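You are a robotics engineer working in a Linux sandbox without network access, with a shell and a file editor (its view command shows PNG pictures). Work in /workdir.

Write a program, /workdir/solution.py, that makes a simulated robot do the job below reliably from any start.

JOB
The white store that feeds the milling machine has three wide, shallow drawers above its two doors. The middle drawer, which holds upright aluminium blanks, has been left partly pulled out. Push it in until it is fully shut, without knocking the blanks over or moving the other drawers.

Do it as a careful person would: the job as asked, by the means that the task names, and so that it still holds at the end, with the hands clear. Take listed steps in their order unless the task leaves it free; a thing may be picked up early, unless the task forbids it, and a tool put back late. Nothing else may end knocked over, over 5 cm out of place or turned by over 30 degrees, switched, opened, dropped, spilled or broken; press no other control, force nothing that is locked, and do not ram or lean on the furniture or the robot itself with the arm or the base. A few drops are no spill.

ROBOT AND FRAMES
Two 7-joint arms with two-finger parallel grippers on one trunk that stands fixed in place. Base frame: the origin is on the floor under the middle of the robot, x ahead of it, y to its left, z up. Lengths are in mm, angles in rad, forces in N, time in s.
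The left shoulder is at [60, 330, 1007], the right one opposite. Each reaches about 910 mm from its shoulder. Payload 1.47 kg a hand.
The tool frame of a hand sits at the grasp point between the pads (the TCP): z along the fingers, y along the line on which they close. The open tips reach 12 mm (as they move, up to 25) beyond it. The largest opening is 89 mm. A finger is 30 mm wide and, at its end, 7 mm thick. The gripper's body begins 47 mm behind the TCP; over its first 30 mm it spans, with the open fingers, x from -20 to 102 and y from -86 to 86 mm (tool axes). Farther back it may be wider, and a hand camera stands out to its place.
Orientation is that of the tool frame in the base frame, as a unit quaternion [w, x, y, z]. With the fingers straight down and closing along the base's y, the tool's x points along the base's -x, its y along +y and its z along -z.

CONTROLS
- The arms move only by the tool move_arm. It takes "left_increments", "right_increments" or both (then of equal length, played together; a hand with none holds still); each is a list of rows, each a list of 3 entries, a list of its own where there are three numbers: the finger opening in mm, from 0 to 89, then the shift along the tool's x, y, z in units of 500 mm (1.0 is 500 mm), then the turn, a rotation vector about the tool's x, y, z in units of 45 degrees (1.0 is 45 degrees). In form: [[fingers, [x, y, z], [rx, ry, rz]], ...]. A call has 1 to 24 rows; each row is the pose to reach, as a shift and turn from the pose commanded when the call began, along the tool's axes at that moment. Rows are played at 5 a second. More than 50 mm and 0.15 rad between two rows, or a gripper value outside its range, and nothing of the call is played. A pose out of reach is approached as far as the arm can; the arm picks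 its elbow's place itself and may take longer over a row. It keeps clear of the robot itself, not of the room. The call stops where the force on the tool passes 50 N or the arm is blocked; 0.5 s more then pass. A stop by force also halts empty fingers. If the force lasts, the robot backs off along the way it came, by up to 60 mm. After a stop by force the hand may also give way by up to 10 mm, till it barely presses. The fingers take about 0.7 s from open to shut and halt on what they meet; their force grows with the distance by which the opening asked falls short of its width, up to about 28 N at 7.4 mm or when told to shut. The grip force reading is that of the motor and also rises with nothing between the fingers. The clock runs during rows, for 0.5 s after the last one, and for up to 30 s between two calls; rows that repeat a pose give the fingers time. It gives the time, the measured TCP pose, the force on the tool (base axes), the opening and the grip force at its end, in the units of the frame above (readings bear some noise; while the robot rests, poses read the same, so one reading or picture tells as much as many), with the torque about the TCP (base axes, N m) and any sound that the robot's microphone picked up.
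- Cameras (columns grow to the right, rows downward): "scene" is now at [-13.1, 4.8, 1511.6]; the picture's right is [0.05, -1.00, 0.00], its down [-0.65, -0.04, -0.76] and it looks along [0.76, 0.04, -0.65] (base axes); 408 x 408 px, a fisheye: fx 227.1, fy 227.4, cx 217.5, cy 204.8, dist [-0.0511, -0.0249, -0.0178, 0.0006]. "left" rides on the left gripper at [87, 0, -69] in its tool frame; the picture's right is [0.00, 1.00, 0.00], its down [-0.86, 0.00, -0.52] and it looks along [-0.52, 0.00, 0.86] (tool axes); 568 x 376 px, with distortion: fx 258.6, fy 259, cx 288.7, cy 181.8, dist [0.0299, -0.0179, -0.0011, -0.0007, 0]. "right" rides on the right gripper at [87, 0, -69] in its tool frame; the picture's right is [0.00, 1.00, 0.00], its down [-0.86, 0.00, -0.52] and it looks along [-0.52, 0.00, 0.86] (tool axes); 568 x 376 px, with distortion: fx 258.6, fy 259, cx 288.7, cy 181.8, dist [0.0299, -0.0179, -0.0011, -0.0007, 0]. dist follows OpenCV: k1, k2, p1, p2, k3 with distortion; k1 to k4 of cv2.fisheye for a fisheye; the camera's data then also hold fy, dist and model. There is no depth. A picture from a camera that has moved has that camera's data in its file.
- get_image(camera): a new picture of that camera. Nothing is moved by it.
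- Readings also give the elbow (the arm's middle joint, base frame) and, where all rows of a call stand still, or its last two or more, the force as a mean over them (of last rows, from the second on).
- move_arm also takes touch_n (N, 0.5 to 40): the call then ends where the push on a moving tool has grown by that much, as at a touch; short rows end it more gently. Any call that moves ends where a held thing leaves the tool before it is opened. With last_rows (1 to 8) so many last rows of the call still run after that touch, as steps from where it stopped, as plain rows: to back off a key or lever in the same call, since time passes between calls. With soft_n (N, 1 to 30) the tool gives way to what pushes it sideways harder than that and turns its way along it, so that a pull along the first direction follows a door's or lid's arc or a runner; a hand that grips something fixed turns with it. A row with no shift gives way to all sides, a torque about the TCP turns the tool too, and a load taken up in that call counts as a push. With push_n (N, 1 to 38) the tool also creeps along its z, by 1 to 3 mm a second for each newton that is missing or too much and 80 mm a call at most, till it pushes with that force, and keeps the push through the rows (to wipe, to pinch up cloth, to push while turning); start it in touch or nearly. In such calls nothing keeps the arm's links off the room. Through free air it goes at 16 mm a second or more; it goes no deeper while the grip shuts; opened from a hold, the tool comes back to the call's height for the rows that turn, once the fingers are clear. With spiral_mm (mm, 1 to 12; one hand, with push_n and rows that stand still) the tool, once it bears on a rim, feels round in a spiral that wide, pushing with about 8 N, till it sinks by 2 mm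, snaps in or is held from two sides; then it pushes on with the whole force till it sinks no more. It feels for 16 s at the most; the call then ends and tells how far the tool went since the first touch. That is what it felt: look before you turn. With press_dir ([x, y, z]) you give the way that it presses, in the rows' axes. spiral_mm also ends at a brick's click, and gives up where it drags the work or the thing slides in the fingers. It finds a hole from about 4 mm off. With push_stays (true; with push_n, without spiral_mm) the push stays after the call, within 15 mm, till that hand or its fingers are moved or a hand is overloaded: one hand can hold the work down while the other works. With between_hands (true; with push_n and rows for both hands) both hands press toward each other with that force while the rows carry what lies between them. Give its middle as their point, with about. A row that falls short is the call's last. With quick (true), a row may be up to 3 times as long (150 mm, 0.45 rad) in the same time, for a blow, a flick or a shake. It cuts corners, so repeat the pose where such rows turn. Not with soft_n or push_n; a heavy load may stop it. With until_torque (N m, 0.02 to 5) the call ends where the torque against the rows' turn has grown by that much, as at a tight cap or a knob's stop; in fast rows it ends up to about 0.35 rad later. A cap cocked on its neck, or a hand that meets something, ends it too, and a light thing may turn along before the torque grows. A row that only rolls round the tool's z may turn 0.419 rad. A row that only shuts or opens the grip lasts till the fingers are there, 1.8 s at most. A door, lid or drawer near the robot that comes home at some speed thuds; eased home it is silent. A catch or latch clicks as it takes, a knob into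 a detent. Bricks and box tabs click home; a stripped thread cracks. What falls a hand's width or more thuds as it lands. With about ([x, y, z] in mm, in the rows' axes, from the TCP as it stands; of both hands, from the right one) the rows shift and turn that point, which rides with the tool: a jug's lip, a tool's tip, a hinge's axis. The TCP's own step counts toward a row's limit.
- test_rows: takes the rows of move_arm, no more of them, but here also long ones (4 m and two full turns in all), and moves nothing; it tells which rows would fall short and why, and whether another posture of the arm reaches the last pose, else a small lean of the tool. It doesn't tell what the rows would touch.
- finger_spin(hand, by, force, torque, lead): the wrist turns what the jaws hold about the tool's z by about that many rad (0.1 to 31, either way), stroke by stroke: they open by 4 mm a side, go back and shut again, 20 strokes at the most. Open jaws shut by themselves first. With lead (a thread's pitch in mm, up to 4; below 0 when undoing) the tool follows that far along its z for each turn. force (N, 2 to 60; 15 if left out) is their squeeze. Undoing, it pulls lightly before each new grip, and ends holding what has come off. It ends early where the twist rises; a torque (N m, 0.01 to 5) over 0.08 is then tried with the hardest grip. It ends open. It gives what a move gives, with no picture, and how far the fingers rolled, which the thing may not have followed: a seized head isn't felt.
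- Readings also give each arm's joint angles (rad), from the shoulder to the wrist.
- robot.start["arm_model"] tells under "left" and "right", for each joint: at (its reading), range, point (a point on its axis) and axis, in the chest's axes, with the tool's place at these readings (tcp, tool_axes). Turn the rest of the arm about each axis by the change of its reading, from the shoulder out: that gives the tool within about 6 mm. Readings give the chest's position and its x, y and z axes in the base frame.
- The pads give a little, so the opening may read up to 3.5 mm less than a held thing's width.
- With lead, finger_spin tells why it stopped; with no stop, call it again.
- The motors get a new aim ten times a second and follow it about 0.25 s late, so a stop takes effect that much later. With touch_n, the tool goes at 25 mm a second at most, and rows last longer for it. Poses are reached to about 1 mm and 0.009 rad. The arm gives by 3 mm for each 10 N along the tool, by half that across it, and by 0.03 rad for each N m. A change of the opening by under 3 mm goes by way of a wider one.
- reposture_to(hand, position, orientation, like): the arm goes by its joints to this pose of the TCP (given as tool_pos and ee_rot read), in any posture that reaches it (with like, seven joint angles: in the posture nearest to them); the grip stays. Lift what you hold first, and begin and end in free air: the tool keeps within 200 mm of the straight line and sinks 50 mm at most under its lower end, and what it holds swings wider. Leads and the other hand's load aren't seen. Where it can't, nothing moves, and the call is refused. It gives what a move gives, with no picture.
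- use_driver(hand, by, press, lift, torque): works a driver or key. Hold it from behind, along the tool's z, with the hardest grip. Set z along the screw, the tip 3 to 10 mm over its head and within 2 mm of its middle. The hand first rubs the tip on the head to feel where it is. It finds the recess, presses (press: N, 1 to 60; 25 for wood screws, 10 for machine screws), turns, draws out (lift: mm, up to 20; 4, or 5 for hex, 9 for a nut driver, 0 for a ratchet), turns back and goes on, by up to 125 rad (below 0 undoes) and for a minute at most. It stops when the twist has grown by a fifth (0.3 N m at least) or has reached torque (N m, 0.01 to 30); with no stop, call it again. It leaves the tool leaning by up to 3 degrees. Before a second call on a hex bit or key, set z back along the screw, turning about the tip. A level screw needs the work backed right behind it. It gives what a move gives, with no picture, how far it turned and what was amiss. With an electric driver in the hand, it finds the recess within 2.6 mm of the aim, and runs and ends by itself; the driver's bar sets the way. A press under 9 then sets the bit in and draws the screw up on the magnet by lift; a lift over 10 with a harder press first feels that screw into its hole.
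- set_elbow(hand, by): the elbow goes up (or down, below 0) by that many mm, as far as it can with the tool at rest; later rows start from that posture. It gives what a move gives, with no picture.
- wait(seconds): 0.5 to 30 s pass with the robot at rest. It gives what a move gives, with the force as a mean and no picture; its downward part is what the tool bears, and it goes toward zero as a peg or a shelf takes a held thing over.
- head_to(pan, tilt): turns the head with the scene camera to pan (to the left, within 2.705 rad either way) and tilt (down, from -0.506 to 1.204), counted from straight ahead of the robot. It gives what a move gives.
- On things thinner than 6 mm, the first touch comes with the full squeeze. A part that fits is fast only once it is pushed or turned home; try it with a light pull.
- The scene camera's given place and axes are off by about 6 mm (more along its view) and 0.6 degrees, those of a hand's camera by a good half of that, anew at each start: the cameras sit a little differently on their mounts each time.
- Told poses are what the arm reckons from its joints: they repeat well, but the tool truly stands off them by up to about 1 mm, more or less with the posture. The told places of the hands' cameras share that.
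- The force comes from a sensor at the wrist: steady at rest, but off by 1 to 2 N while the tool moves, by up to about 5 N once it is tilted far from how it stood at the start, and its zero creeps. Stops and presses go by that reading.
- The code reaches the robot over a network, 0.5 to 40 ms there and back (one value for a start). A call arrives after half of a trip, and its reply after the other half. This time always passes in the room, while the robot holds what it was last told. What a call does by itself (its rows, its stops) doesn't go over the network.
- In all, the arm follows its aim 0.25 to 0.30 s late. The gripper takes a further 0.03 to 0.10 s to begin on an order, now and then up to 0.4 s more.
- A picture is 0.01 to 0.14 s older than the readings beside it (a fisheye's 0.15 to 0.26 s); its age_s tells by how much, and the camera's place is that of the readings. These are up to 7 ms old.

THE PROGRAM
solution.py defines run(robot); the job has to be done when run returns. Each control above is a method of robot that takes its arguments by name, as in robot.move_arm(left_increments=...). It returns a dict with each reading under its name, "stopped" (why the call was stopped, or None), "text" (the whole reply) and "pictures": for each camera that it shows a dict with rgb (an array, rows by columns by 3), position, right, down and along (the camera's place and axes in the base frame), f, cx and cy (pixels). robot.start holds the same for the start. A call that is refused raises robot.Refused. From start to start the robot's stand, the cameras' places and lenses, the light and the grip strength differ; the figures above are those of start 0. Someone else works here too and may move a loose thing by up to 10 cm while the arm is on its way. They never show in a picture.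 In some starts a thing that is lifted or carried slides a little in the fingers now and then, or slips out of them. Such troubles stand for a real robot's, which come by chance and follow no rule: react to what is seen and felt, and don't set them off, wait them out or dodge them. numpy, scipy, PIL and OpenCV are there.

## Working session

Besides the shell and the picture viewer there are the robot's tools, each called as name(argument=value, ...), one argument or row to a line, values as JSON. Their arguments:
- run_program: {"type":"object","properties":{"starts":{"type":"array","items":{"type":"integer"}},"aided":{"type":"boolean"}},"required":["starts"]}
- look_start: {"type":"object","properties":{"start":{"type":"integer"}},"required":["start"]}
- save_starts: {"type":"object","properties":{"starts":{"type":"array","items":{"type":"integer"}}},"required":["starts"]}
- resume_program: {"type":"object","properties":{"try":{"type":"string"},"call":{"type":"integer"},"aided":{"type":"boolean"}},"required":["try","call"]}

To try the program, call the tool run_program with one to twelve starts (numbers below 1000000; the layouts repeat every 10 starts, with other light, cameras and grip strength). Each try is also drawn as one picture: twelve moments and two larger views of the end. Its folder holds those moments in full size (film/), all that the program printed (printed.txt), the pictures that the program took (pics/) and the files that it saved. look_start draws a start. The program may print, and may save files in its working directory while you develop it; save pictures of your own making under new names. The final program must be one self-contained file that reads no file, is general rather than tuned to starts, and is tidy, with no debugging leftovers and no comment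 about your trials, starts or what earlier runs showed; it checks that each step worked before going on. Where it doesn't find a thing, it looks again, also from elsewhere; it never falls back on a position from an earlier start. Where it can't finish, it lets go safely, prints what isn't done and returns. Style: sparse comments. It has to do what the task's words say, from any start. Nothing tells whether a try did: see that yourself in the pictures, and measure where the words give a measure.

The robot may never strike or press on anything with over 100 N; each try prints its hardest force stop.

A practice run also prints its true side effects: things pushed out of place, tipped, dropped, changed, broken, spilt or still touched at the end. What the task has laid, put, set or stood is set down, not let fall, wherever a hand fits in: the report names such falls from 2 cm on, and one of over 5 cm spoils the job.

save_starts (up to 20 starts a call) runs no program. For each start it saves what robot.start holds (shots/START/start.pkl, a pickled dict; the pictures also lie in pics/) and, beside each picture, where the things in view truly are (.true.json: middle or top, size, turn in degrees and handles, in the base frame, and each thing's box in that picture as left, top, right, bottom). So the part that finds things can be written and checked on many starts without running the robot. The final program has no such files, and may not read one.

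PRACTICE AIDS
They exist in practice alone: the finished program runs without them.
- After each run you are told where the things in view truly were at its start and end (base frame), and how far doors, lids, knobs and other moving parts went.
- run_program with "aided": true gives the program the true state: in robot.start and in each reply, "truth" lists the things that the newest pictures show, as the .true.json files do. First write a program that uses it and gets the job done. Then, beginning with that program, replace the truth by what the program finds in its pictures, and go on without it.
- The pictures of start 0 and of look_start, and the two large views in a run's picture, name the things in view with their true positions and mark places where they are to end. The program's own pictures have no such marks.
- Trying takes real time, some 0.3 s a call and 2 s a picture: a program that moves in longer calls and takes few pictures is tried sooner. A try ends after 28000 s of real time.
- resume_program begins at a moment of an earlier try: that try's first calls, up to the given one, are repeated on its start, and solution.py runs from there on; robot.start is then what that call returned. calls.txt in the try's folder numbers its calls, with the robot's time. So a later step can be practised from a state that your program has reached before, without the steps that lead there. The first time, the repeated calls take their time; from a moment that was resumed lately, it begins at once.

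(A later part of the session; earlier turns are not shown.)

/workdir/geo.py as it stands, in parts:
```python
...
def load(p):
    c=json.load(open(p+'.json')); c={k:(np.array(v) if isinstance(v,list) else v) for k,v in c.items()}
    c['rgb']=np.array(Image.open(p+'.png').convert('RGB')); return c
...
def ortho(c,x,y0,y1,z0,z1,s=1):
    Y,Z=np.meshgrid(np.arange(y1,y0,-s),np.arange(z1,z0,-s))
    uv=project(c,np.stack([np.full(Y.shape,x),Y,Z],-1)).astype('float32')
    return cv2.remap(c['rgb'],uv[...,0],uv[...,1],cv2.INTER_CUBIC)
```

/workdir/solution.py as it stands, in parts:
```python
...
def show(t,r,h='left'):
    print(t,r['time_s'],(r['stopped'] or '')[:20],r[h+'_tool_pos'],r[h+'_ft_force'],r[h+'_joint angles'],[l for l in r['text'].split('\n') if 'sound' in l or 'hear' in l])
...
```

```bash
cd /workdir; cat > det.py <<'EOF'
import cv2
import numpy as np
from scipy.spatial.transform import Rotation

# A drawer front, in mm from the middle of its top edge.
FRONT_W, FRONT_H = 661.0, 96.0
PLATE_W, PLATE_H = 94.0, 42.0
NOTCH_W, NOTCH_SIDE = 26.0, 20.0
SCREW_APART, SCREW_DOWN = 73.0, 19.0
MIN_MATCH = 0.0


def project(pic, points):
    """Pixels of base-frame points; -1 for those far outside the lens's field."""
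    q = (points - pic["position"]) @ np.array([pic["right"], pic["down"], pic["along"]]).T
    depth = np.maximum(q[..., 2], 1.0)
    x, y = q[..., 0] / depth, q[..., 1] / depth
    r2, k = x * x + y * y + 1e-12, pic["dist"]
    if pic["model"] == "fisheye":
        t = np.arctan(np.sqrt(r2))
        s = t * np.polyval([k[3], k[2], k[1], k[0], 1], t * t) / np.sqrt(r2)
        u, v, inside = x * s, y * s, t < 1.0
    else:
        s = np.polyval([k[4], k[1], k[0], 1], r2)
        u = x * s + 2 * k[2] * x * y + k[3] * (r2 + 2 * x * x)
        v = y * s + 2 * k[3] * x * y + k[2] * (r2 + 2 * y * y)
        inside = r2 < 2.2
    return (np.where(inside, pic["f"] * u + pic["cx"], -1).astype(np.float32),
            np.where(inside, pic["fy"] * v + pic["cy"], -1).astype(np.float32))


def store_axes(yaw):
    """Rows: into the store, to its left, up."""
    return Rotation.from_euler("z", yaw).as_matrix().T


def plane_edges(pic, axes, centre, half, res):
    """Upright and level edge strength (0 to 1) on an upright plane, and where it is seen."""
    nx, ny = np.round(np.array(half) / res).astype(int)
    left, up = np.meshgrid(np.arange(nx, -nx - 1, -1) * res, np.arange(ny, -ny - 1, -1) * res)
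    u, v = project(pic, centre + left[..., None] * axes[1] + up[..., None] * axes[2])
    pixel = abs((centre - pic["position"]) @ axes[0]) / pic["f"]
    grey = cv2.GaussianBlur(pic["rgb"].mean(2).astype(np.float32), (0, 0), max(0.6, 0.6 * res / pixel))
    flat = cv2.remap(np.log(grey + 10), u, v, cv2.INTER_CUBIC, borderMode=cv2.BORDER_REPLICATE)
    seen = (u > 1) & (v > 1) & (u < grey.shape[1] - 2) & (v < grey.shape[0] - 2)
    edges = []
    for axis, smooth in ((1, (1, 5)), (0, (5, 1))):
        slope = np.abs(np.gradient(cv2.blur(flat, smooth), axis=axis)) * max(1, pixel / res)
        edges.append(seen * slope / (slope + 0.04))
    return edges[0], edges[1], seen.astype(np.float32)


def front_pattern(res):
    """Weights for the upright and the level edges of a front; the top edge's middle is at [1, centre]."""
    nx = int(FRONT_W / 2 / res) + 2
    side, down = np.meshgrid(np.abs(np.arange(-nx, nx + 1)) * res, np.arange(-1, FRONT_H / res + 2) * res)

    def near(offset):
        return np.maximum(0, 1 - np.abs(offset) / res)

    def unit(weights):
        return weights / weights.sum()

    panel = (side > PLATE_W / 2) & (side < FRONT_W / 2)
    screws = unit(np.hypot(side - SCREW_APART / 2, down - SCREW_DOWN) < 5)
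    plain = unit((side < FRONT_W / 2 - 10) & (down > 10) & (down < FRONT_H - 10)
                 & ((side > PLATE_W / 2 + 10) | (down > PLATE_H + 12)))
    upright = (unit(near(side - FRONT_W / 2) * (down > 4) * (down < FRONT_H / 2))
               + unit(near(side - PLATE_W / 2) * (down > 4) * (down < PLATE_H))
               + unit(near(side - NOTCH_W / 2) * (down > 4) * (down < NOTCH_SIDE)) + screws)
    level = (unit(near(down) * panel) + unit(near(down - FRONT_H) * panel)
             + unit(near(down - PLATE_H) * (side < PLATE_W / 2)) + screws)
    return [w.astype(np.float32) for w in (upright / 8, level / 8, plain)]


def match_plane(pic, axes, centre, half, res, pattern):
    """How well a front fits at each place within half = (sideways, upward) of centre."""
    upright, level, plain = pattern
    size = np.array([FRONT_W / 2, FRONT_H]) + 3 * res
    across, along, seen = plane_edges(pic, axes, centre, half + size, res)

    def weigh(image, weights):
        return cv2.filter2D(image.astype(np.float32), -1, weights, anchor=(weights.shape[1] // 2, 1),
                            borderType=cv2.BORDER_CONSTANT)

    score = (weigh(across, upright) + weigh(along, level)) / np.maximum(weigh(seen, upright + level), 0.75)
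    score -= weigh(across + along, plain) / np.maximum(weigh(seen, plain), 0.3)
    cut_x, cut_y = np.round(size / res).astype(int)
    return score[cut_y:-cut_y, cut_x:-cut_x]


def search(pic, axes, towards, depths, spread, res):
    """Best front on each plane along the ray to towards: (score, point), best first."""
    ray = towards - pic["position"]
    ray = ray / (ray @ axes[0])
    pattern, found = front_pattern(res), []
    for depth in depths:
        centre = pic["position"] + depth * ray
        score = match_plane(pic, axes, centre, np.array(spread) * depth, res, pattern)
        peaks = (score == cv2.dilate(score, np.ones((15, 15)))) & (score > MIN_MATCH)
        for row, col in zip(*np.nonzero(peaks)):
            left, up = score.shape[1] // 2 - col, score.shape[0] // 2 - row
            found.append((score[row, col], centre + res * (left * axes[1] + up * axes[2])))
    return sorted(found, key=lambda f: -f[0])


def find_yaw(pic):
    """The store's heading: the one in which its level edges line up best."""
    def sharpness(yaw):
        axes = store_axes(yaw)
        centre = pic["position"] + 600 * axes[0] - 330 * axes[2]
        return np.square(np.diff(plane_edges(pic, axes, centre, (400, 250), 3.0)[1].mean(1))).sum()
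    return max(np.radians(np.arange(-25, 25.1, 0.5)), key=sharpness)


def find_fronts(pic, axes, near, far, spread, dz):
    depths = np.exp(np.arange(np.log(near), np.log(far), 0.012))
    out = []
    for s, p in search(pic, axes, pic["position"] + axes[0] + dz * axes[2], depths, spread, 3.0):
        d = (p - pic["position"]); d = d / (d @ axes[0])
        if all(np.linalg.norm(d - e) > 0.06 for _, _, e in out):
            out.append((s, p, d))
        if len(out) == 5: break
    res = []
    for s, p, d in out:
        depth = (p - pic["position"]) @ axes[0]
        f = search(pic, axes, p, depth * (1 + np.arange(-0.024, 0.025, 0.002)), (0.015, 0.015), 1.0) if s > 0.25 else []
        res.append((s, p) + (f[0] if f else (0, p)))
    return res
EOF
cat > ev.py <<'EOF'
import glob,time,sys
from geo import load
from det import *
np.set_printoptions(precision=1,suppress=True)
for s in map(int,sys.argv[1:]):
    for f in sorted(glob.glob(f'runs/005_start{s}/pics/*.png')):
        if '/000_' in f: continue
        pic=load(f[:-4]); t=time.time()
        if 'scene' in f:
            yaw=find_yaw(pic); r=find_fronts(pic,store_axes(yaw),400,950,(0.5,0.4),-0.3)
        else: r=find_fronts(pic,store_axes(yaw),170,480,(0.25,0.5),0)
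        print(s,f[-13:-4],'yaw %.1f t %.1f'%(np.degrees(yaw),time.time()-t),' | '.join('%.2f %.2f %s'%(a,c,d) for a,b,c,d in r))
EOF
python3 ev.py 1 2 3 5
```

```text
1 002_scene yaw -1.0 t 6.6 0.50 0.46 [ 722.4   97.9 1437.7] | 0.34 0.31 [ 562.1   99.2 1319. ] | 0.18 0.00 [ 628.5   70.2 1297.4] | 0.17 0.00 [ 629.5  127.2 1456.4] | 0.16 0.00 [ 661.4 -284.5 1444.7]
1 /004_left yaw -1.0 t 9.3 0.48 0.51 [ 555.9   90.2 1316.6] | 0.38 0.30 [ 586.    91.4 1307.4] | 0.33 0.24 [ 655.3   62.8 1320. ] | 0.32 0.21 [ 592.4  117.6 1305.4] | 0.30 0.20 [ 594.5   63.9 1304.4]
1 /018_left yaw -1.0 t 9.5 0.59 0.57 [ 712.6   90.3 1317. ] | 0.47 0.48 [ 714.1   90.4 1180.8] | 0.36 0.27 [ 769.3   50.2 1166.7] | 0.34 0.26 [ 768.3  138.7 1167.5] | 0.34 0.31 [ 753.5   65.  1307.1]
1 020_scene yaw -1.0 t 8.0 0.51 0.47 [ 718.1   99.5 1317.7] | 0.47 0.43 [ 721.    99.6 1434.9] | 0.39 0.37 [ 725.4  102.2 1185.8] | 0.21 0.00 [ 774.7 -274.5 1155.7] | 0.18 0.00 [ 737.9 -276.9 1304.7]
2 002_scene yaw 0.0 t 6.5 0.48 0.45 [ 720.6   37.9 1431.7] | 0.35 0.34 [ 564.8   37.7 1310.2] | 0.18 0.00 [ 889.9 -404.9 1383.6] | 0.16 0.00 [ 529.6   -2.9 1326.6] | 0.10 0.00 [ 848.    -8.9 1399.1]
2 /004_left yaw 0.0 t 9.5 0.48 0.49 [ 550.8   39.4 1315.5] | 0.40 0.31 [ 569.1   39.3 1309.2] | 0.32 0.36 [ 713.3   39.3 1434.2] | 0.31 0.13 [ 588.9   66.6 1301.3] | 0.30 0.14 [ 595.    12.3 1304.2]
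2 /018_left yaw 0.0 t 9.9 0.56 0.56 [ 712.3   39.5 1315.2] | 0.48 0.46 [ 712.2   39.5 1177.7] | 0.36 0.23 [ 754.5    1.5 1170.2] | 0.36 0.23 [ 757.    80.2 1170. ] | 0.33 0.38 [ 712.3   39.5 1435.2]
2 020_scene yaw 0.5 t 9.3 0.54 0.50 [ 723.1   36.4 1311.5] | 0.50 0.47 [ 723.1   37.4 1431.3] | 0.39 0.35 [ 855.9   42.4 1105.9] | 0.26 0.25 [ 924.4 -426.1 1076.5] | 0.19 0.00 [ 915.2 -420.9 1254.1]
3 002_scene yaw 1.0 t 6.7 0.54 0.54 [ 667.5   79.9 1439.2] | 0.45 0.41 [ 509.3   80.7 1318.4] | 0.22 0.00 [ 864.9 -375.  1383.9] | 0.21 0.00 [ 767.6  139.4 1410.4] | 0.16 0.00 [ 617.4 -298.3 1451.8]
3 /004_left yaw 1.0 t 9.4 0.55 0.58 [ 508.1   88.8 1318.1] | 0.39 0.44 [ 675.7   87.7 1440. ] | 0.35 0.27 [ 583.1   60.2 1322.2] | 0.35 0.26 [ 508.6   54.7 1318.1] | 0.32 0.21 [ 545.    62.1 1307.4]
3 /016_left yaw 1.0 t 10.3 0.61 0.61 [ 665.2   87.7 1316.5] | 0.51 0.53 [ 663.7   87.7 1180.7] | 0.41 0.46 [ 675.    87.9 1436.9] | 0.38 0.28 [ 720.6  128.8 1167.1] | 0.37 0.34 [ 704.   113.1 1307.4]
3 019_scene yaw 1.0 t 8.5 0.61 0.59 [ 666.2   78.6 1320.1] | 0.56 0.56 [ 667.5   79.  1439.9] | 0.43 0.41 [ 747.1   89.6 1142.5] | 0.25 0.00 [ 766.7 -337.8 1140.2] | 0.23 0.00 [ 807.7   20.  1108. ]
5 002_scene yaw 0.0 t 7.2 0.61 0.62 [ 713.3   50.7 1435. ] | 0.48 0.51 [ 551.3   48.1 1316.8] | 0.24 0.00 [ 523.1   11.9 1331.5] | 0.23 0.00 [ 922.5 -408.1 1373.6] | 0.19 0.00 [ 690.7  110.9 1440.2]
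5 /004_left yaw 0.0 t 10.6 0.56 0.52 [ 557.2   43.8 1316.9] | 0.37 0.39 [ 719.2   43.7 1436.2] | 0.36 0.25 [ 558.9    9.  1316.6] | 0.33 0.21 [ 630.1   16.5 1319.9] | 0.31 0.14 [ 598.    17.2 1301.8]
5 /016_left yaw 0.0 t 10.9 0.61 0.56 [ 718.6   42.7 1315.1] | 0.53 0.52 [ 718.6   42.7 1178.1] | 0.40 0.27 [ 758.1    8.9 1172.2] | 0.38 0.28 [ 763.9   84.  1170.3] | 0.37 0.43 [ 718.6   42.7 1436.1]
5 019_scene yaw 0.0 t 13.7 0.69 0.70 [ 714.7   50.7 1315. ] | 0.61 0.65 [ 716.2   50.8 1434.6] | 0.52 0.52 [ 717.6   51.9 1179.8] | 0.33 0.34 [ 911.2 -399.6 1077.6] | 0.26 0.26 [ 926.3 -409.8 1377. ]
```

```bash
cd /workdir; ls; ls runs; cat > cal.py <<'EOF'
import glob,json
from geo import *
from scipy.ndimage import gaussian_filter as G
def edge(p,c0,s,at,w=7):
    g=np.abs(np.gradient(G(p,1))); c=c0-np.arange(len(p))*s
    return round(float(c[np.argmax(g*(abs(c-at)<w))]),1)
for s in [1,2,3,4,5,6,7,8,9,11]:
    d=json.load(open(f'shots/{s}/pics/000_scene.true.json'))['things'][0]
    x=d['handles'][0][0]+161; y=d['centre'][1]
    c=load(sorted(glob.glob(f'runs/005_start{s}/pics/*left.png'))[-1][:-4])
    out=[]
    for z in (1436,1316,1180):
        A=ortho(c,x,y-380,y+380,z-40,z-8,0.25).astype('f').mean(2).mean(0)
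        l,r=edge(A,y+380,.25,y+334,10),edge(A,y+380,.25,y-334,10)
        B=ortho(c,x,y+60,y+100,z-120,z+20,0.25).astype('f').mean(2).mean(1)
        t,b=edge(B,z+20,.25,z),edge(B,z+20,.25,z-(96 if z>1200 else 80),10)
        out.append((round(l-r,1),t,round(t-b,1)))
    print(s,out)
EOF
python3 cal.py
```

```text
det.py
ev.py
geo.py
pics
runs
shots
solution.py
start0
002_start1
003_start0
004_start0
005_start1
005_start11
005_start2
005_start3
005_start4
005_start5
005_start6
005_start7
005_start8
005_start9
1 [(666.0, 1436.5, 97.5), (666.5, 1316.8, 98.8), (664.7, 1178.8, 80.6)]
2 [(676.8, 1437.8, 97.8), (675.7, 1316.0, 99.0), (676.3, 1176.0, 81.2)]
3 [(663.3, 1436.0, 96.2), (663.6, 1316.2, 97.0), (664.3, 1178.8, 79.6)]
4 [(673.0, 1436.8, 98.0), (674.0, 1315.0, 98.2), (674.7, 1176.0, 82.0)]
5 [(664.0, 1436.0, 97.0), (664.2, 1316.2, 98.0), (665.3, 1178.5, 79.7)]
6 [(662.0, 1429.2, 95.4), (651.7, 1310.8, 95.0), (651.8, 1176.5, 78.7)]
7 [(664.3, 1438.5, 97.5), (665.0, 1318.0, 96.5), (665.3, 1181.2, 81.4)]
8 [(658.8, 1437.2, 95.4), (658.0, 1318.5, 95.5), (656.8, 1182.0, 77.8)]
9 [(673.2, 1435.0, 96.5), (664.7, 1315.2, 98.0), (664.7, 1178.0, 80.5)]
11 [(660.3, 1433.8, 95.8), (661.5, 1314.2, 96.7), (663.0, 1177.2, 80.2)]
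```

```bash
cd /workdir; python3 -c "
import glob,json
from geo import *
ims=[]
for s in [3,6,9,2]:
    d=json.load(open(f'shots/{s}/pics/000_scene.true.json'))['things'][0]
    x=d['handles'][0][0]+161; y=d['centre'][1]
    c=load(sorted(glob.glob(f'runs/005_start{s}/pics/*left.png'))[-1][:-4])
    ims+= [ortho(c,x,y+290,y+370,1080,1460,0.4),ortho(c,x,y-370,y-290,1080,1460,0.4)]
Image.fromarray(np.hstack(ims)).save('/tmp/m.png')
"
```

```text
(no output)
```

View /tmp/m.png

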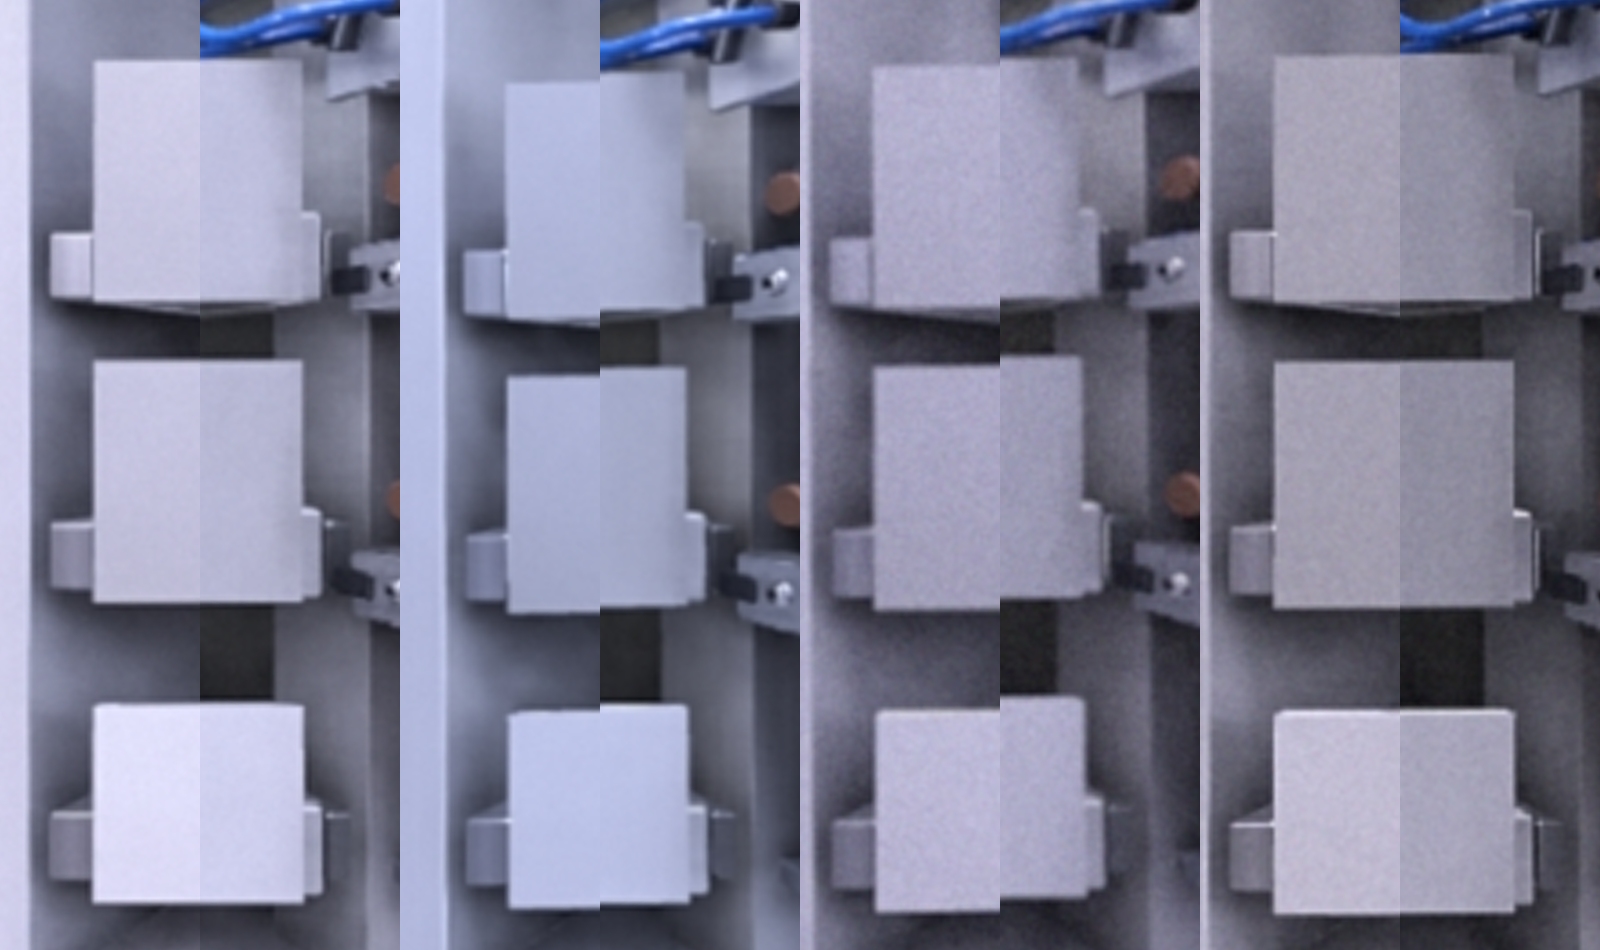

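```bash
cd /workdir; cat > det.py <<'EOF'
import cv2
import numpy as np
from scipy.spatial.transform import Rotation

# A drawer front and its notched plate, in mm.
FRONT_W, FRONT_H = 665.0, 97.0
PLATE_W, PLATE_H = 94.5, 42.5
NOTCH_W = 26.0
SCREW_APART, SCREW_DOWN = 73.5, 19.0
MIN_FIT = 0.0


def mirrored(sides, downs):
    return np.array([(sign * s, d) for sign in (-1, 1) for s in sides for d in downs], float)


# What is to be seen where, measured sideways and down from the middle of the front's top edge.
FRONT_PARTS = [
    ("level", mirrored([60, 85, 110, 135], [0])),
    ("level", mirrored([20, 60, 100, 140], [FRONT_H])),
    ("level", mirrored([10, 25, 40], [PLATE_H])),
    ("upright", mirrored([PLATE_W / 2], [10, 22, 34])),
    ("upright", mirrored([NOTCH_W / 2], [8, 16])),
    ("upright", mirrored([FRONT_W / 2], [12, 25, 38])),
    ("spot", mirrored([SCREW_APART / 2 - 2, SCREW_APART / 2 + 2], [SCREW_DOWN - 2, SCREW_DOWN + 2])),
    ("plain", mirrored([65, 90, 115], [15, 32, 50])),
    ("plain", mirrored([15, 45, 90], [62, 73, 84])),
]


def project(pic, points):
    """Pixels of base-frame points; -1 for those outside the lens's field."""
    q = (points - pic["position"]) @ np.array([pic["right"], pic["down"], pic["along"]]).T
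    depth = np.maximum(q[..., 2], 1.0)
    x, y = q[..., 0] / depth, q[..., 1] / depth
    r2, k = x * x + y * y + 1e-12, pic["dist"]
    if pic["model"] == "fisheye":
        t = np.arctan(np.sqrt(r2))
        s = t * np.polyval([k[3], k[2], k[1], k[0], 1], t * t) / np.sqrt(r2)
        u, v, inside = x * s, y * s, t < 1.0
    else:
        s = np.polyval([k[4], k[1], k[0], 1], r2)
        u = x * s + 2 * k[2] * x * y + k[3] * (r2 + 2 * x * x)
        v = y * s + 2 * k[3] * x * y + k[2] * (r2 + 2 * y * y)
        inside = r2 < 2.2
    return (np.where(inside, pic["f"] * u + pic["cx"], -1).astype(np.float32),
            np.where(inside, pic["fy"] * v + pic["cy"], -1).astype(np.float32))


def store_axes(yaw):
    """Rows: into the store, to its left, up."""
    return Rotation.from_euler("z", yaw).as_matrix().T


class SquareView:
    """A picture redrawn as if taken level and square to the store, with its edge maps."""

    FOCAL, HALF, UNSEEN = 300.0, 360, 0.3

    def __init__(self, pic, axes):
        self.origin, self.axes = np.array(pic["position"]), axes
        cols, rows = np.meshgrid(*[np.arange(-self.HALF, self.HALF + 1)] * 2)
        u, v = project(pic, self.point(cols[..., None], rows[..., None], 500.0))
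        height, width = pic["rgb"].shape[:2]
        seen = (u > 2) & (v > 2) & (u < width - 3) & (v < height - 3)
        grey = np.log(pic["rgb"].mean(2) + 10).astype(np.float32)
        grey = cv2.remap(grey, u, v, cv2.INTER_CUBIC, borderMode=cv2.BORDER_REPLICATE)
        self.maps = {}
        for name, axis, sigmas in (("upright", 1, (0.8, 1.8)), ("level", 0, (2.5, 0.8))):
            smooth = cv2.GaussianBlur(grey, (0, 0), sigmas[0], sigmaY=sigmas[1])
            slope = np.abs(np.gradient(smooth, axis=axis))
            self.maps[name] = np.where(seen, slope / (slope + 0.03), self.UNSEEN).astype(np.float32)
        upright, level = self.maps["upright"], self.maps["level"]
        self.maps["spot"] = np.minimum(cv2.blur(upright, (3, 3)), cv2.blur(level, (3, 3)))
        self.maps["plain"] = np.square(1 - np.maximum(upright, level))

    def point(self, col, row, depth):
        return self.origin + depth * (self.axes[0] - (col * self.axes[1] + row * self.axes[2]) / self.FOCAL)

    def fit(self, corner, size, step, depth):
        """How well a front fits (0 to 1) at each pixel of a grid; every part must show."""
        logs = 0
        for name, offsets in FRONT_PARTS:
            total = 0
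            for col, row in corner + self.HALF + offsets * self.FOCAL / depth:
                total = total + cv2.warpAffine(
                    self.maps[name], np.array([[step, 0, col], [0, step, row]]), size,
                    flags=cv2.INTER_LINEAR | cv2.WARP_INVERSE_MAP, borderValue=self.UNSEEN)
            logs = logs + np.log(total / len(offsets) + 0.02)
        return np.exp(logs / len(FRONT_PARTS))

    def search(self, corner, size, step, depths):
        """Up to three distinct best fits, each as (fit, pixel, depth)."""
        fits = np.array([self.fit(corner, size, step, d) for d in depths])
        best, found = fits.max(0), []
        while len(found) < 4 and best.max() > MIN_FIT:
            row, col = np.unravel_index(best.argmax(), best.shape)
            depth = depths[fits[:, row, col].argmax()]
            found.append((best[row, col], corner + step * np.array([col, row]), depth))
            reach = int(0.5 * FRONT_H * self.FOCAL / depth / step)
            best[max(0, row - reach):row + reach] = 0
        return found

    def fronts(self, corner, size, near, far):
        """Middles of the top edges of the drawer fronts in a window of the view, highest first."""
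        depths = np.exp(np.arange(np.log(near), np.log(far), 0.008))
        fronts = []
        for f0, pixel, depth in self.search(np.array(corner), size, 1.0, depths):
            fine = depth * (1 + np.linspace(-0.015, 0.015, 31))
            for f, pixel, depth in self.search(pixel - 2, (17, 17), 0.25, fine)[:1]:
                fronts.append((f0, f, self.point(*pixel, depth)))
        return fronts


def find_yaw(pic):
    """The store's heading: the one at which its level edges line up best."""
    def sharpness(yaw):
        level = SquareView(pic, store_axes(yaw)).maps["level"]
        return np.square(np.diff(level[380:640, 180:540].mean(1))).sum()

    yaw = 0.0
    for steps in (np.arange(-24, 25, 3), np.arange(-2, 2.1, 0.5)):
        yaw = max(yaw + np.radians(steps), key=sharpness)
    return yaw
EOF
cat > ev.py <<'EOF'
import glob,time,sys,json
from geo import load
from det import *
np.set_printoptions(precision=1,suppress=True)
for s in map(int,sys.argv[1:]):
    d=json.load(open(f'shots/{s}/pics/000_scene.true.json'))['things'][0]
    T=np.array([d['handles'][0][0]+1,d['centre'][1],1317])
    for f in sorted(glob.glob(f'runs/005_start{s}/pics/*.png')):
        if '/000_' in f: continue
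        pic=load(f[:-4]); t=time.time()
        if 'scene' in f:
            yaw=find_yaw(pic); r=SquareView(pic,store_axes(yaw)).fronts((-150,-20),(300,260),400,950)
        else: r=SquareView(pic,store_axes(yaw)).fronts((-70,-160),(140,320),170,480)
        print(s,f[-13:-4],'yaw %.1f t %.1f'%(np.degrees(yaw),time.time()-t),' | '.join('%.2f %.2f %s'%(a,c,d-T) for a,c,d in r))
EOF
python3 ev.py 1 2 3 4 5 6 7 8 9 11
```

```text
1 002_scene yaw -0.5 t 5.0 0.73 0.74 [167.7  11.1 118.8] | 0.65 0.65 [-18.7   6.6  11.5] | 0.58 0.58 [324.5 321.  -22.8] | 0.53 0.54 [ 75.3   5.7 231.2]
1 /004_left yaw -0.5 t 2.6 0.66 0.67 [152.9   2.1 119.4] | 0.61 0.61 [-1.7  3.1 -0.8] | 0.45 0.46 [  4.7 -51.8 107.2] | 0.36 0.36 [ 157.     2.5 -159.7]
1 /018_left yaw -0.5 t 2.6 0.74 0.74 [ 156.4    3.1 -137.4] | 0.72 0.72 [156.4   3.1   0.1] | 0.66 0.66 [153.4   1.5 119.4] | 0.46 0.47 [  1.2 -53.1 106.8]
1 020_scene yaw -0.5 t 4.6 0.74 0.74 [161.2  14.3  -2.3] | 0.71 0.72 [165.6  13.1 116.7] | 0.69 0.69 [ 164.1   13.5 -137.9] | 0.53 0.54 [336.1  23.  241.7]
2 002_scene yaw 0.0 t 4.9 0.72 0.73 [166.1   0.9 113.4] | 0.61 0.62 [ 5.   2.5 -6.2] | 0.56 0.56 [271.8 315.2 -16.1] | 0.55 0.56 [304.2   8.7 241.1]
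2 /004_left yaw 0.0 t 2.6 0.65 0.66 [154.9   2.7 118.7] | 0.61 0.62 [-7.   2.8 -1.5] | 0.46 0.47 [147.5  19.7 171.9] | 0.41 0.41 [  75.2  -48.4 -131.2]
2 /018_left yaw 0.0 t 2.6 0.76 0.76 [ 153.1    2.3 -140. ] | 0.74 0.75 [153.5   2.6  -0.9] | 0.70 0.70 [152.7   2.  119.8] | 0.47 0.47 [ 48.6  41.3 -62.2]
2 020_scene yaw 0.0 t 5.0 0.77 0.77 [165.3  -1.6  -6.3] | 0.75 0.76 [166.8   0.3 113.9] | 0.71 0.71 [ 168.2   -2.7 -142.9] | 0.56 0.57 [304.9   8.  241.1]
3 002_scene yaw 1.0 t 5.2 0.74 0.74 [159.2  -7.8 121.7] | 0.66 0.67 [-27.2 -10.1  14.9] | 0.55 0.57 [440.5 366.3 -60.6] | 0.52 0.53 [438.8 191.6 256.4]
3 /004_left yaw 1.0 t 2.4 0.70 0.71 [166.6   0.6 124.3] | 0.65 0.65 [-1.8  1.8  1.6] | 0.46 0.46 [138.1  21.4 169.5] | 0.39 0.40 [ 123.    4. -194.]
3 /016_left yaw 1.0 t 2.7 0.76 0.76 [ 154.6    1.  -136.6] | 0.73 0.73 [155.7   1.   -3.1] | 0.71 0.71 [166.7   1.4 121.8] | 0.43 0.45 [158.   19.2 175.2]
3 019_scene yaw 0.5 t 5.2 0.81 0.81 [157.8  -7.8   3.6] | 0.76 0.76 [159.8  -6.4 122.8] | 0.71 0.71 [ 161.9   -9.6 -133.8] | 0.52 0.54 [ 127.9 -270.8  171.8]
4 002_scene yaw -1.0 t 5.2 0.76 0.77 [163.4   5.7 130.2] | 0.70 0.71 [1.5 5.7 9.8] | 0.59 0.59 [288.8 306.7   3.3] | 0.52 0.53 [296.4   9.7 258.6]
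4 /004_left yaw -1.0 t 2.5 0.68 0.68 [149.3   1.7 117.9] | 0.64 0.65 [-7.2  3.3 -1.4] | 0.46 0.46 [ -2.4 -52.5 105.1] | 0.40 0.40 [ 144.8   -2.9 -160.4]
4 /016_left yaw -1.0 t 2.6 0.75 0.76 [ 151.2    3.3 -139.9] | 0.71 0.71 [150.8   2.3  -4.4] | 0.66 0.68 [150.4   1.1 117.8] | 0.47 0.47 [ 42.4  53.6 -58.8]
4 019_scene yaw -1.0 t 5.4 0.83 0.83 [161.9   5.5   9. ] | 0.78 0.79 [161.9   5.5 128.6] | 0.69 0.70 [ 167.1    8.6 -128.3] | 0.53 0.53 [-157.    69.3  212.7]
5 002_scene yaw 0.0 t 5.3 0.76 0.77 [160.2  14.9 116.6] | 0.69 0.69 [-13.6  10.7   2.6] | 0.56 0.57 [-159.   100.3  206. ] | 0.56 0.56 [334.2 331.6 -34.9]
5 /004_left yaw 0.0 t 2.6 0.70 0.71 [160.1   6.6 120.7] | 0.62 0.62 [-2.3  6.6  0.2] | 0.47 0.48 [153.   25.1 173.9] | 0.41 0.41 [ 131.     2.9 -148.7]
5 /016_left yaw 0.0 t 2.6 0.77 0.77 [ 159.1    5.9 -139.3] | 0.75 0.76 [159.9   5.6  -3.3] | 0.70 0.72 [160.3   5.6 120.1] | 0.45 0.46 [153.5  22.8 173.5]
5 019_scene yaw 0.0 t 4.8 0.84 0.85 [155.1  14.4  -2.6] | 0.76 0.76 [157.3  14.  117.7] | 0.76 0.77 [ 160.2   14.8 -139.6] | 0.52 0.52 [-146.2 -178.6  204.4]
6 002_scene yaw 1.0 t 4.8 0.74 0.75 [160.9  12.3 140.2] | 0.66 0.67 [ 0.1  8.6 18.8] | 0.55 0.56 [273.4 259.1  10. ] | 0.52 0.52 [ 85.5   8.8 249.9]
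6 /004_left yaw 1.0 t 2.6 0.61 0.62 [ 7.3  3.  -5. ] | 0.61 0.61 [149.2   3.2 112.7] | 0.48 0.48 [ -7.8 -21.6 101.4] | 0.37 0.39 [ 109.3  -14.9 -185.5]
6 /018_left yaw 1.0 t 2.5 0.74 0.75 [ 161.2    1.3 -142.1] | 0.70 0.71 [161.9   2.   -7.2] | 0.63 0.63 [174.3   3.3 116.7] | 0.48 0.48 [ -8.8 -44.4 101.1]
6 020_scene yaw 1.5 t 5.4 0.81 0.81 [163.   10.8  22. ] | 0.78 0.78 [162.3  10.7 141.7] | 0.69 0.70 [ 167.8   10.4 -115.9] | 0.52 0.52 [ 387.3 -464.8  182.2]
7 002_scene yaw -1.5 t 4.8 0.76 0.76 [155.9   9.  120.9] | 0.69 0.69 [-12.5   7.6   4.8] | 0.56 0.57 [324.9 324.8 -22.2] | 0.54 0.54 [-150.6   66.9  208.8]
7 /004_left yaw -1.5 t 2.4 0.68 0.69 [150.   -0.4 121.7] | 0.59 0.59 [-3.1  0.5  3.1] | 0.45 0.45 [143.3  20.4 171.6] | 0.42 0.44 [ 154.5  -14.7 -210.8]
7 /016_left yaw -1.5 t 2.3 0.72 0.73 [ 152.6    1.4 -134. ] | 0.71 0.72 [150.4   1.1   1.2] | 0.68 0.69 [150.4   1.1 120.2] | 0.47 0.47 [ 45.4  54.7 -58. ]
7 019_scene yaw -2.0 t 4.7 0.80 0.81 [139.1   8.7   5.6] | 0.76 0.77 [142.6   7.4 122.9] | 0.70 0.71 [ 156.4   14.6 -133.6] | 0.53 0.53 [ 244.4 -364.4  247. ]
8 002_scene yaw 0.5 t 4.5 0.77 0.78 [154.8   4.1 118. ] | 0.72 0.72 [-23.2   2.1   7.7] | 0.55 0.57 [277.2  11.1 246.1] | 0.54 0.54 [266.1 319.9 -12.1]
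8 /004_left yaw 0.5 t 2.4 0.72 0.72 [169.4   5.  124.6] | 0.68 0.69 [4.  5.1 1.3] | 0.44 0.45 [  0.8  33.1 107.3] | 0.41 0.42 [ 159.8    3.3 -136.3]
8 /018_left yaw 0.5 t 2.3 0.77 0.77 [ 161.2    2.8 -135.7] | 0.76 0.77 [159.7   4.    0.3] | 0.74 0.74 [167.3   5.1 123.4] | 0.45 0.45 [ 57.9  50.  -61.1]
8 020_scene yaw 0.5 t 4.6 0.83 0.84 [154.8   4.2  -2.6] | 0.78 0.79 [154.8   4.8 117.4] | 0.74 0.74 [ 154.8    4.2 -138.3] | 0.56 0.57 [280.5  12.1 246.2]
9 002_scene yaw 0.0 t 4.8 0.77 0.78 [162.    2.6 128.9] | 0.68 0.70 [-8.4  0.7 11.8] | 0.59 0.59 [378.9 333.7 -34. ] | 0.53 0.53 [346.4  17.  254.6]
9 /004_left yaw 0.0 t 2.6 0.61 0.62 [134.7   7.6 113.9] | 0.58 0.58 [-1.4  7.  -0.9] | 0.44 0.45 [ -4.9 -44.4 106.1] | 0.40 0.40 [ 141.8    7.4 -154.3]
9 /018_left yaw 0.0 t 2.6 0.72 0.73 [ 159.7    6.9 -139.5] | 0.71 0.72 [160.8   8.2  -1.1] | 0.63 0.63 [160.8   8.8 119.3] | 0.46 0.47 [ 53.1  43.5 -62.8]
9 020_scene yaw 0.0 t 4.8 0.81 0.82 [161.9   2.6   9.4] | 0.74 0.75 [162.5   2.7 128.8] | 0.65 0.66 [ 170.     3.1 -129.7] | 0.51 0.56 [ 1.1 48.4 -8.6]
11 002_scene yaw 1.5 t 4.8 0.74 0.74 [124.1   3.3 127. ] | 0.69 0.70 [-16.9   3.2   7.8] | 0.58 0.59 [374.1 340.1 -53.3] | 0.54 0.54 [151.1  -6.4 254.9]
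11 /004_left yaw 1.5 t 2.4 0.68 0.69 [169.9   3.2 119.1] | 0.64 0.64 [-0.6  3.1 -1.9] | 0.44 0.44 [  3.9  32.1 105.2] | 0.40 0.41 [ 168.4    3.5 -148.4]
11 /018_left yaw 1.5 t 2.5 0.76 0.76 [ 154.7    3.5 -139.1] | 0.73 0.74 [154.3   3.8  -1.9] | 0.67 0.67 [155.5   2.9 116.9] | 0.46 0.47 [162.9  22.7 174.5]
11 020_scene yaw 1.5 t 4.6 0.81 0.81 [120.7   2.1  13.5] | 0.76 0.77 [123.4   3.7 127.7] | 0.72 0.73 [ 158.1    3.4 -135.8] | 0.54 0.54 [ -28.1 -209.8   -4.7]
```

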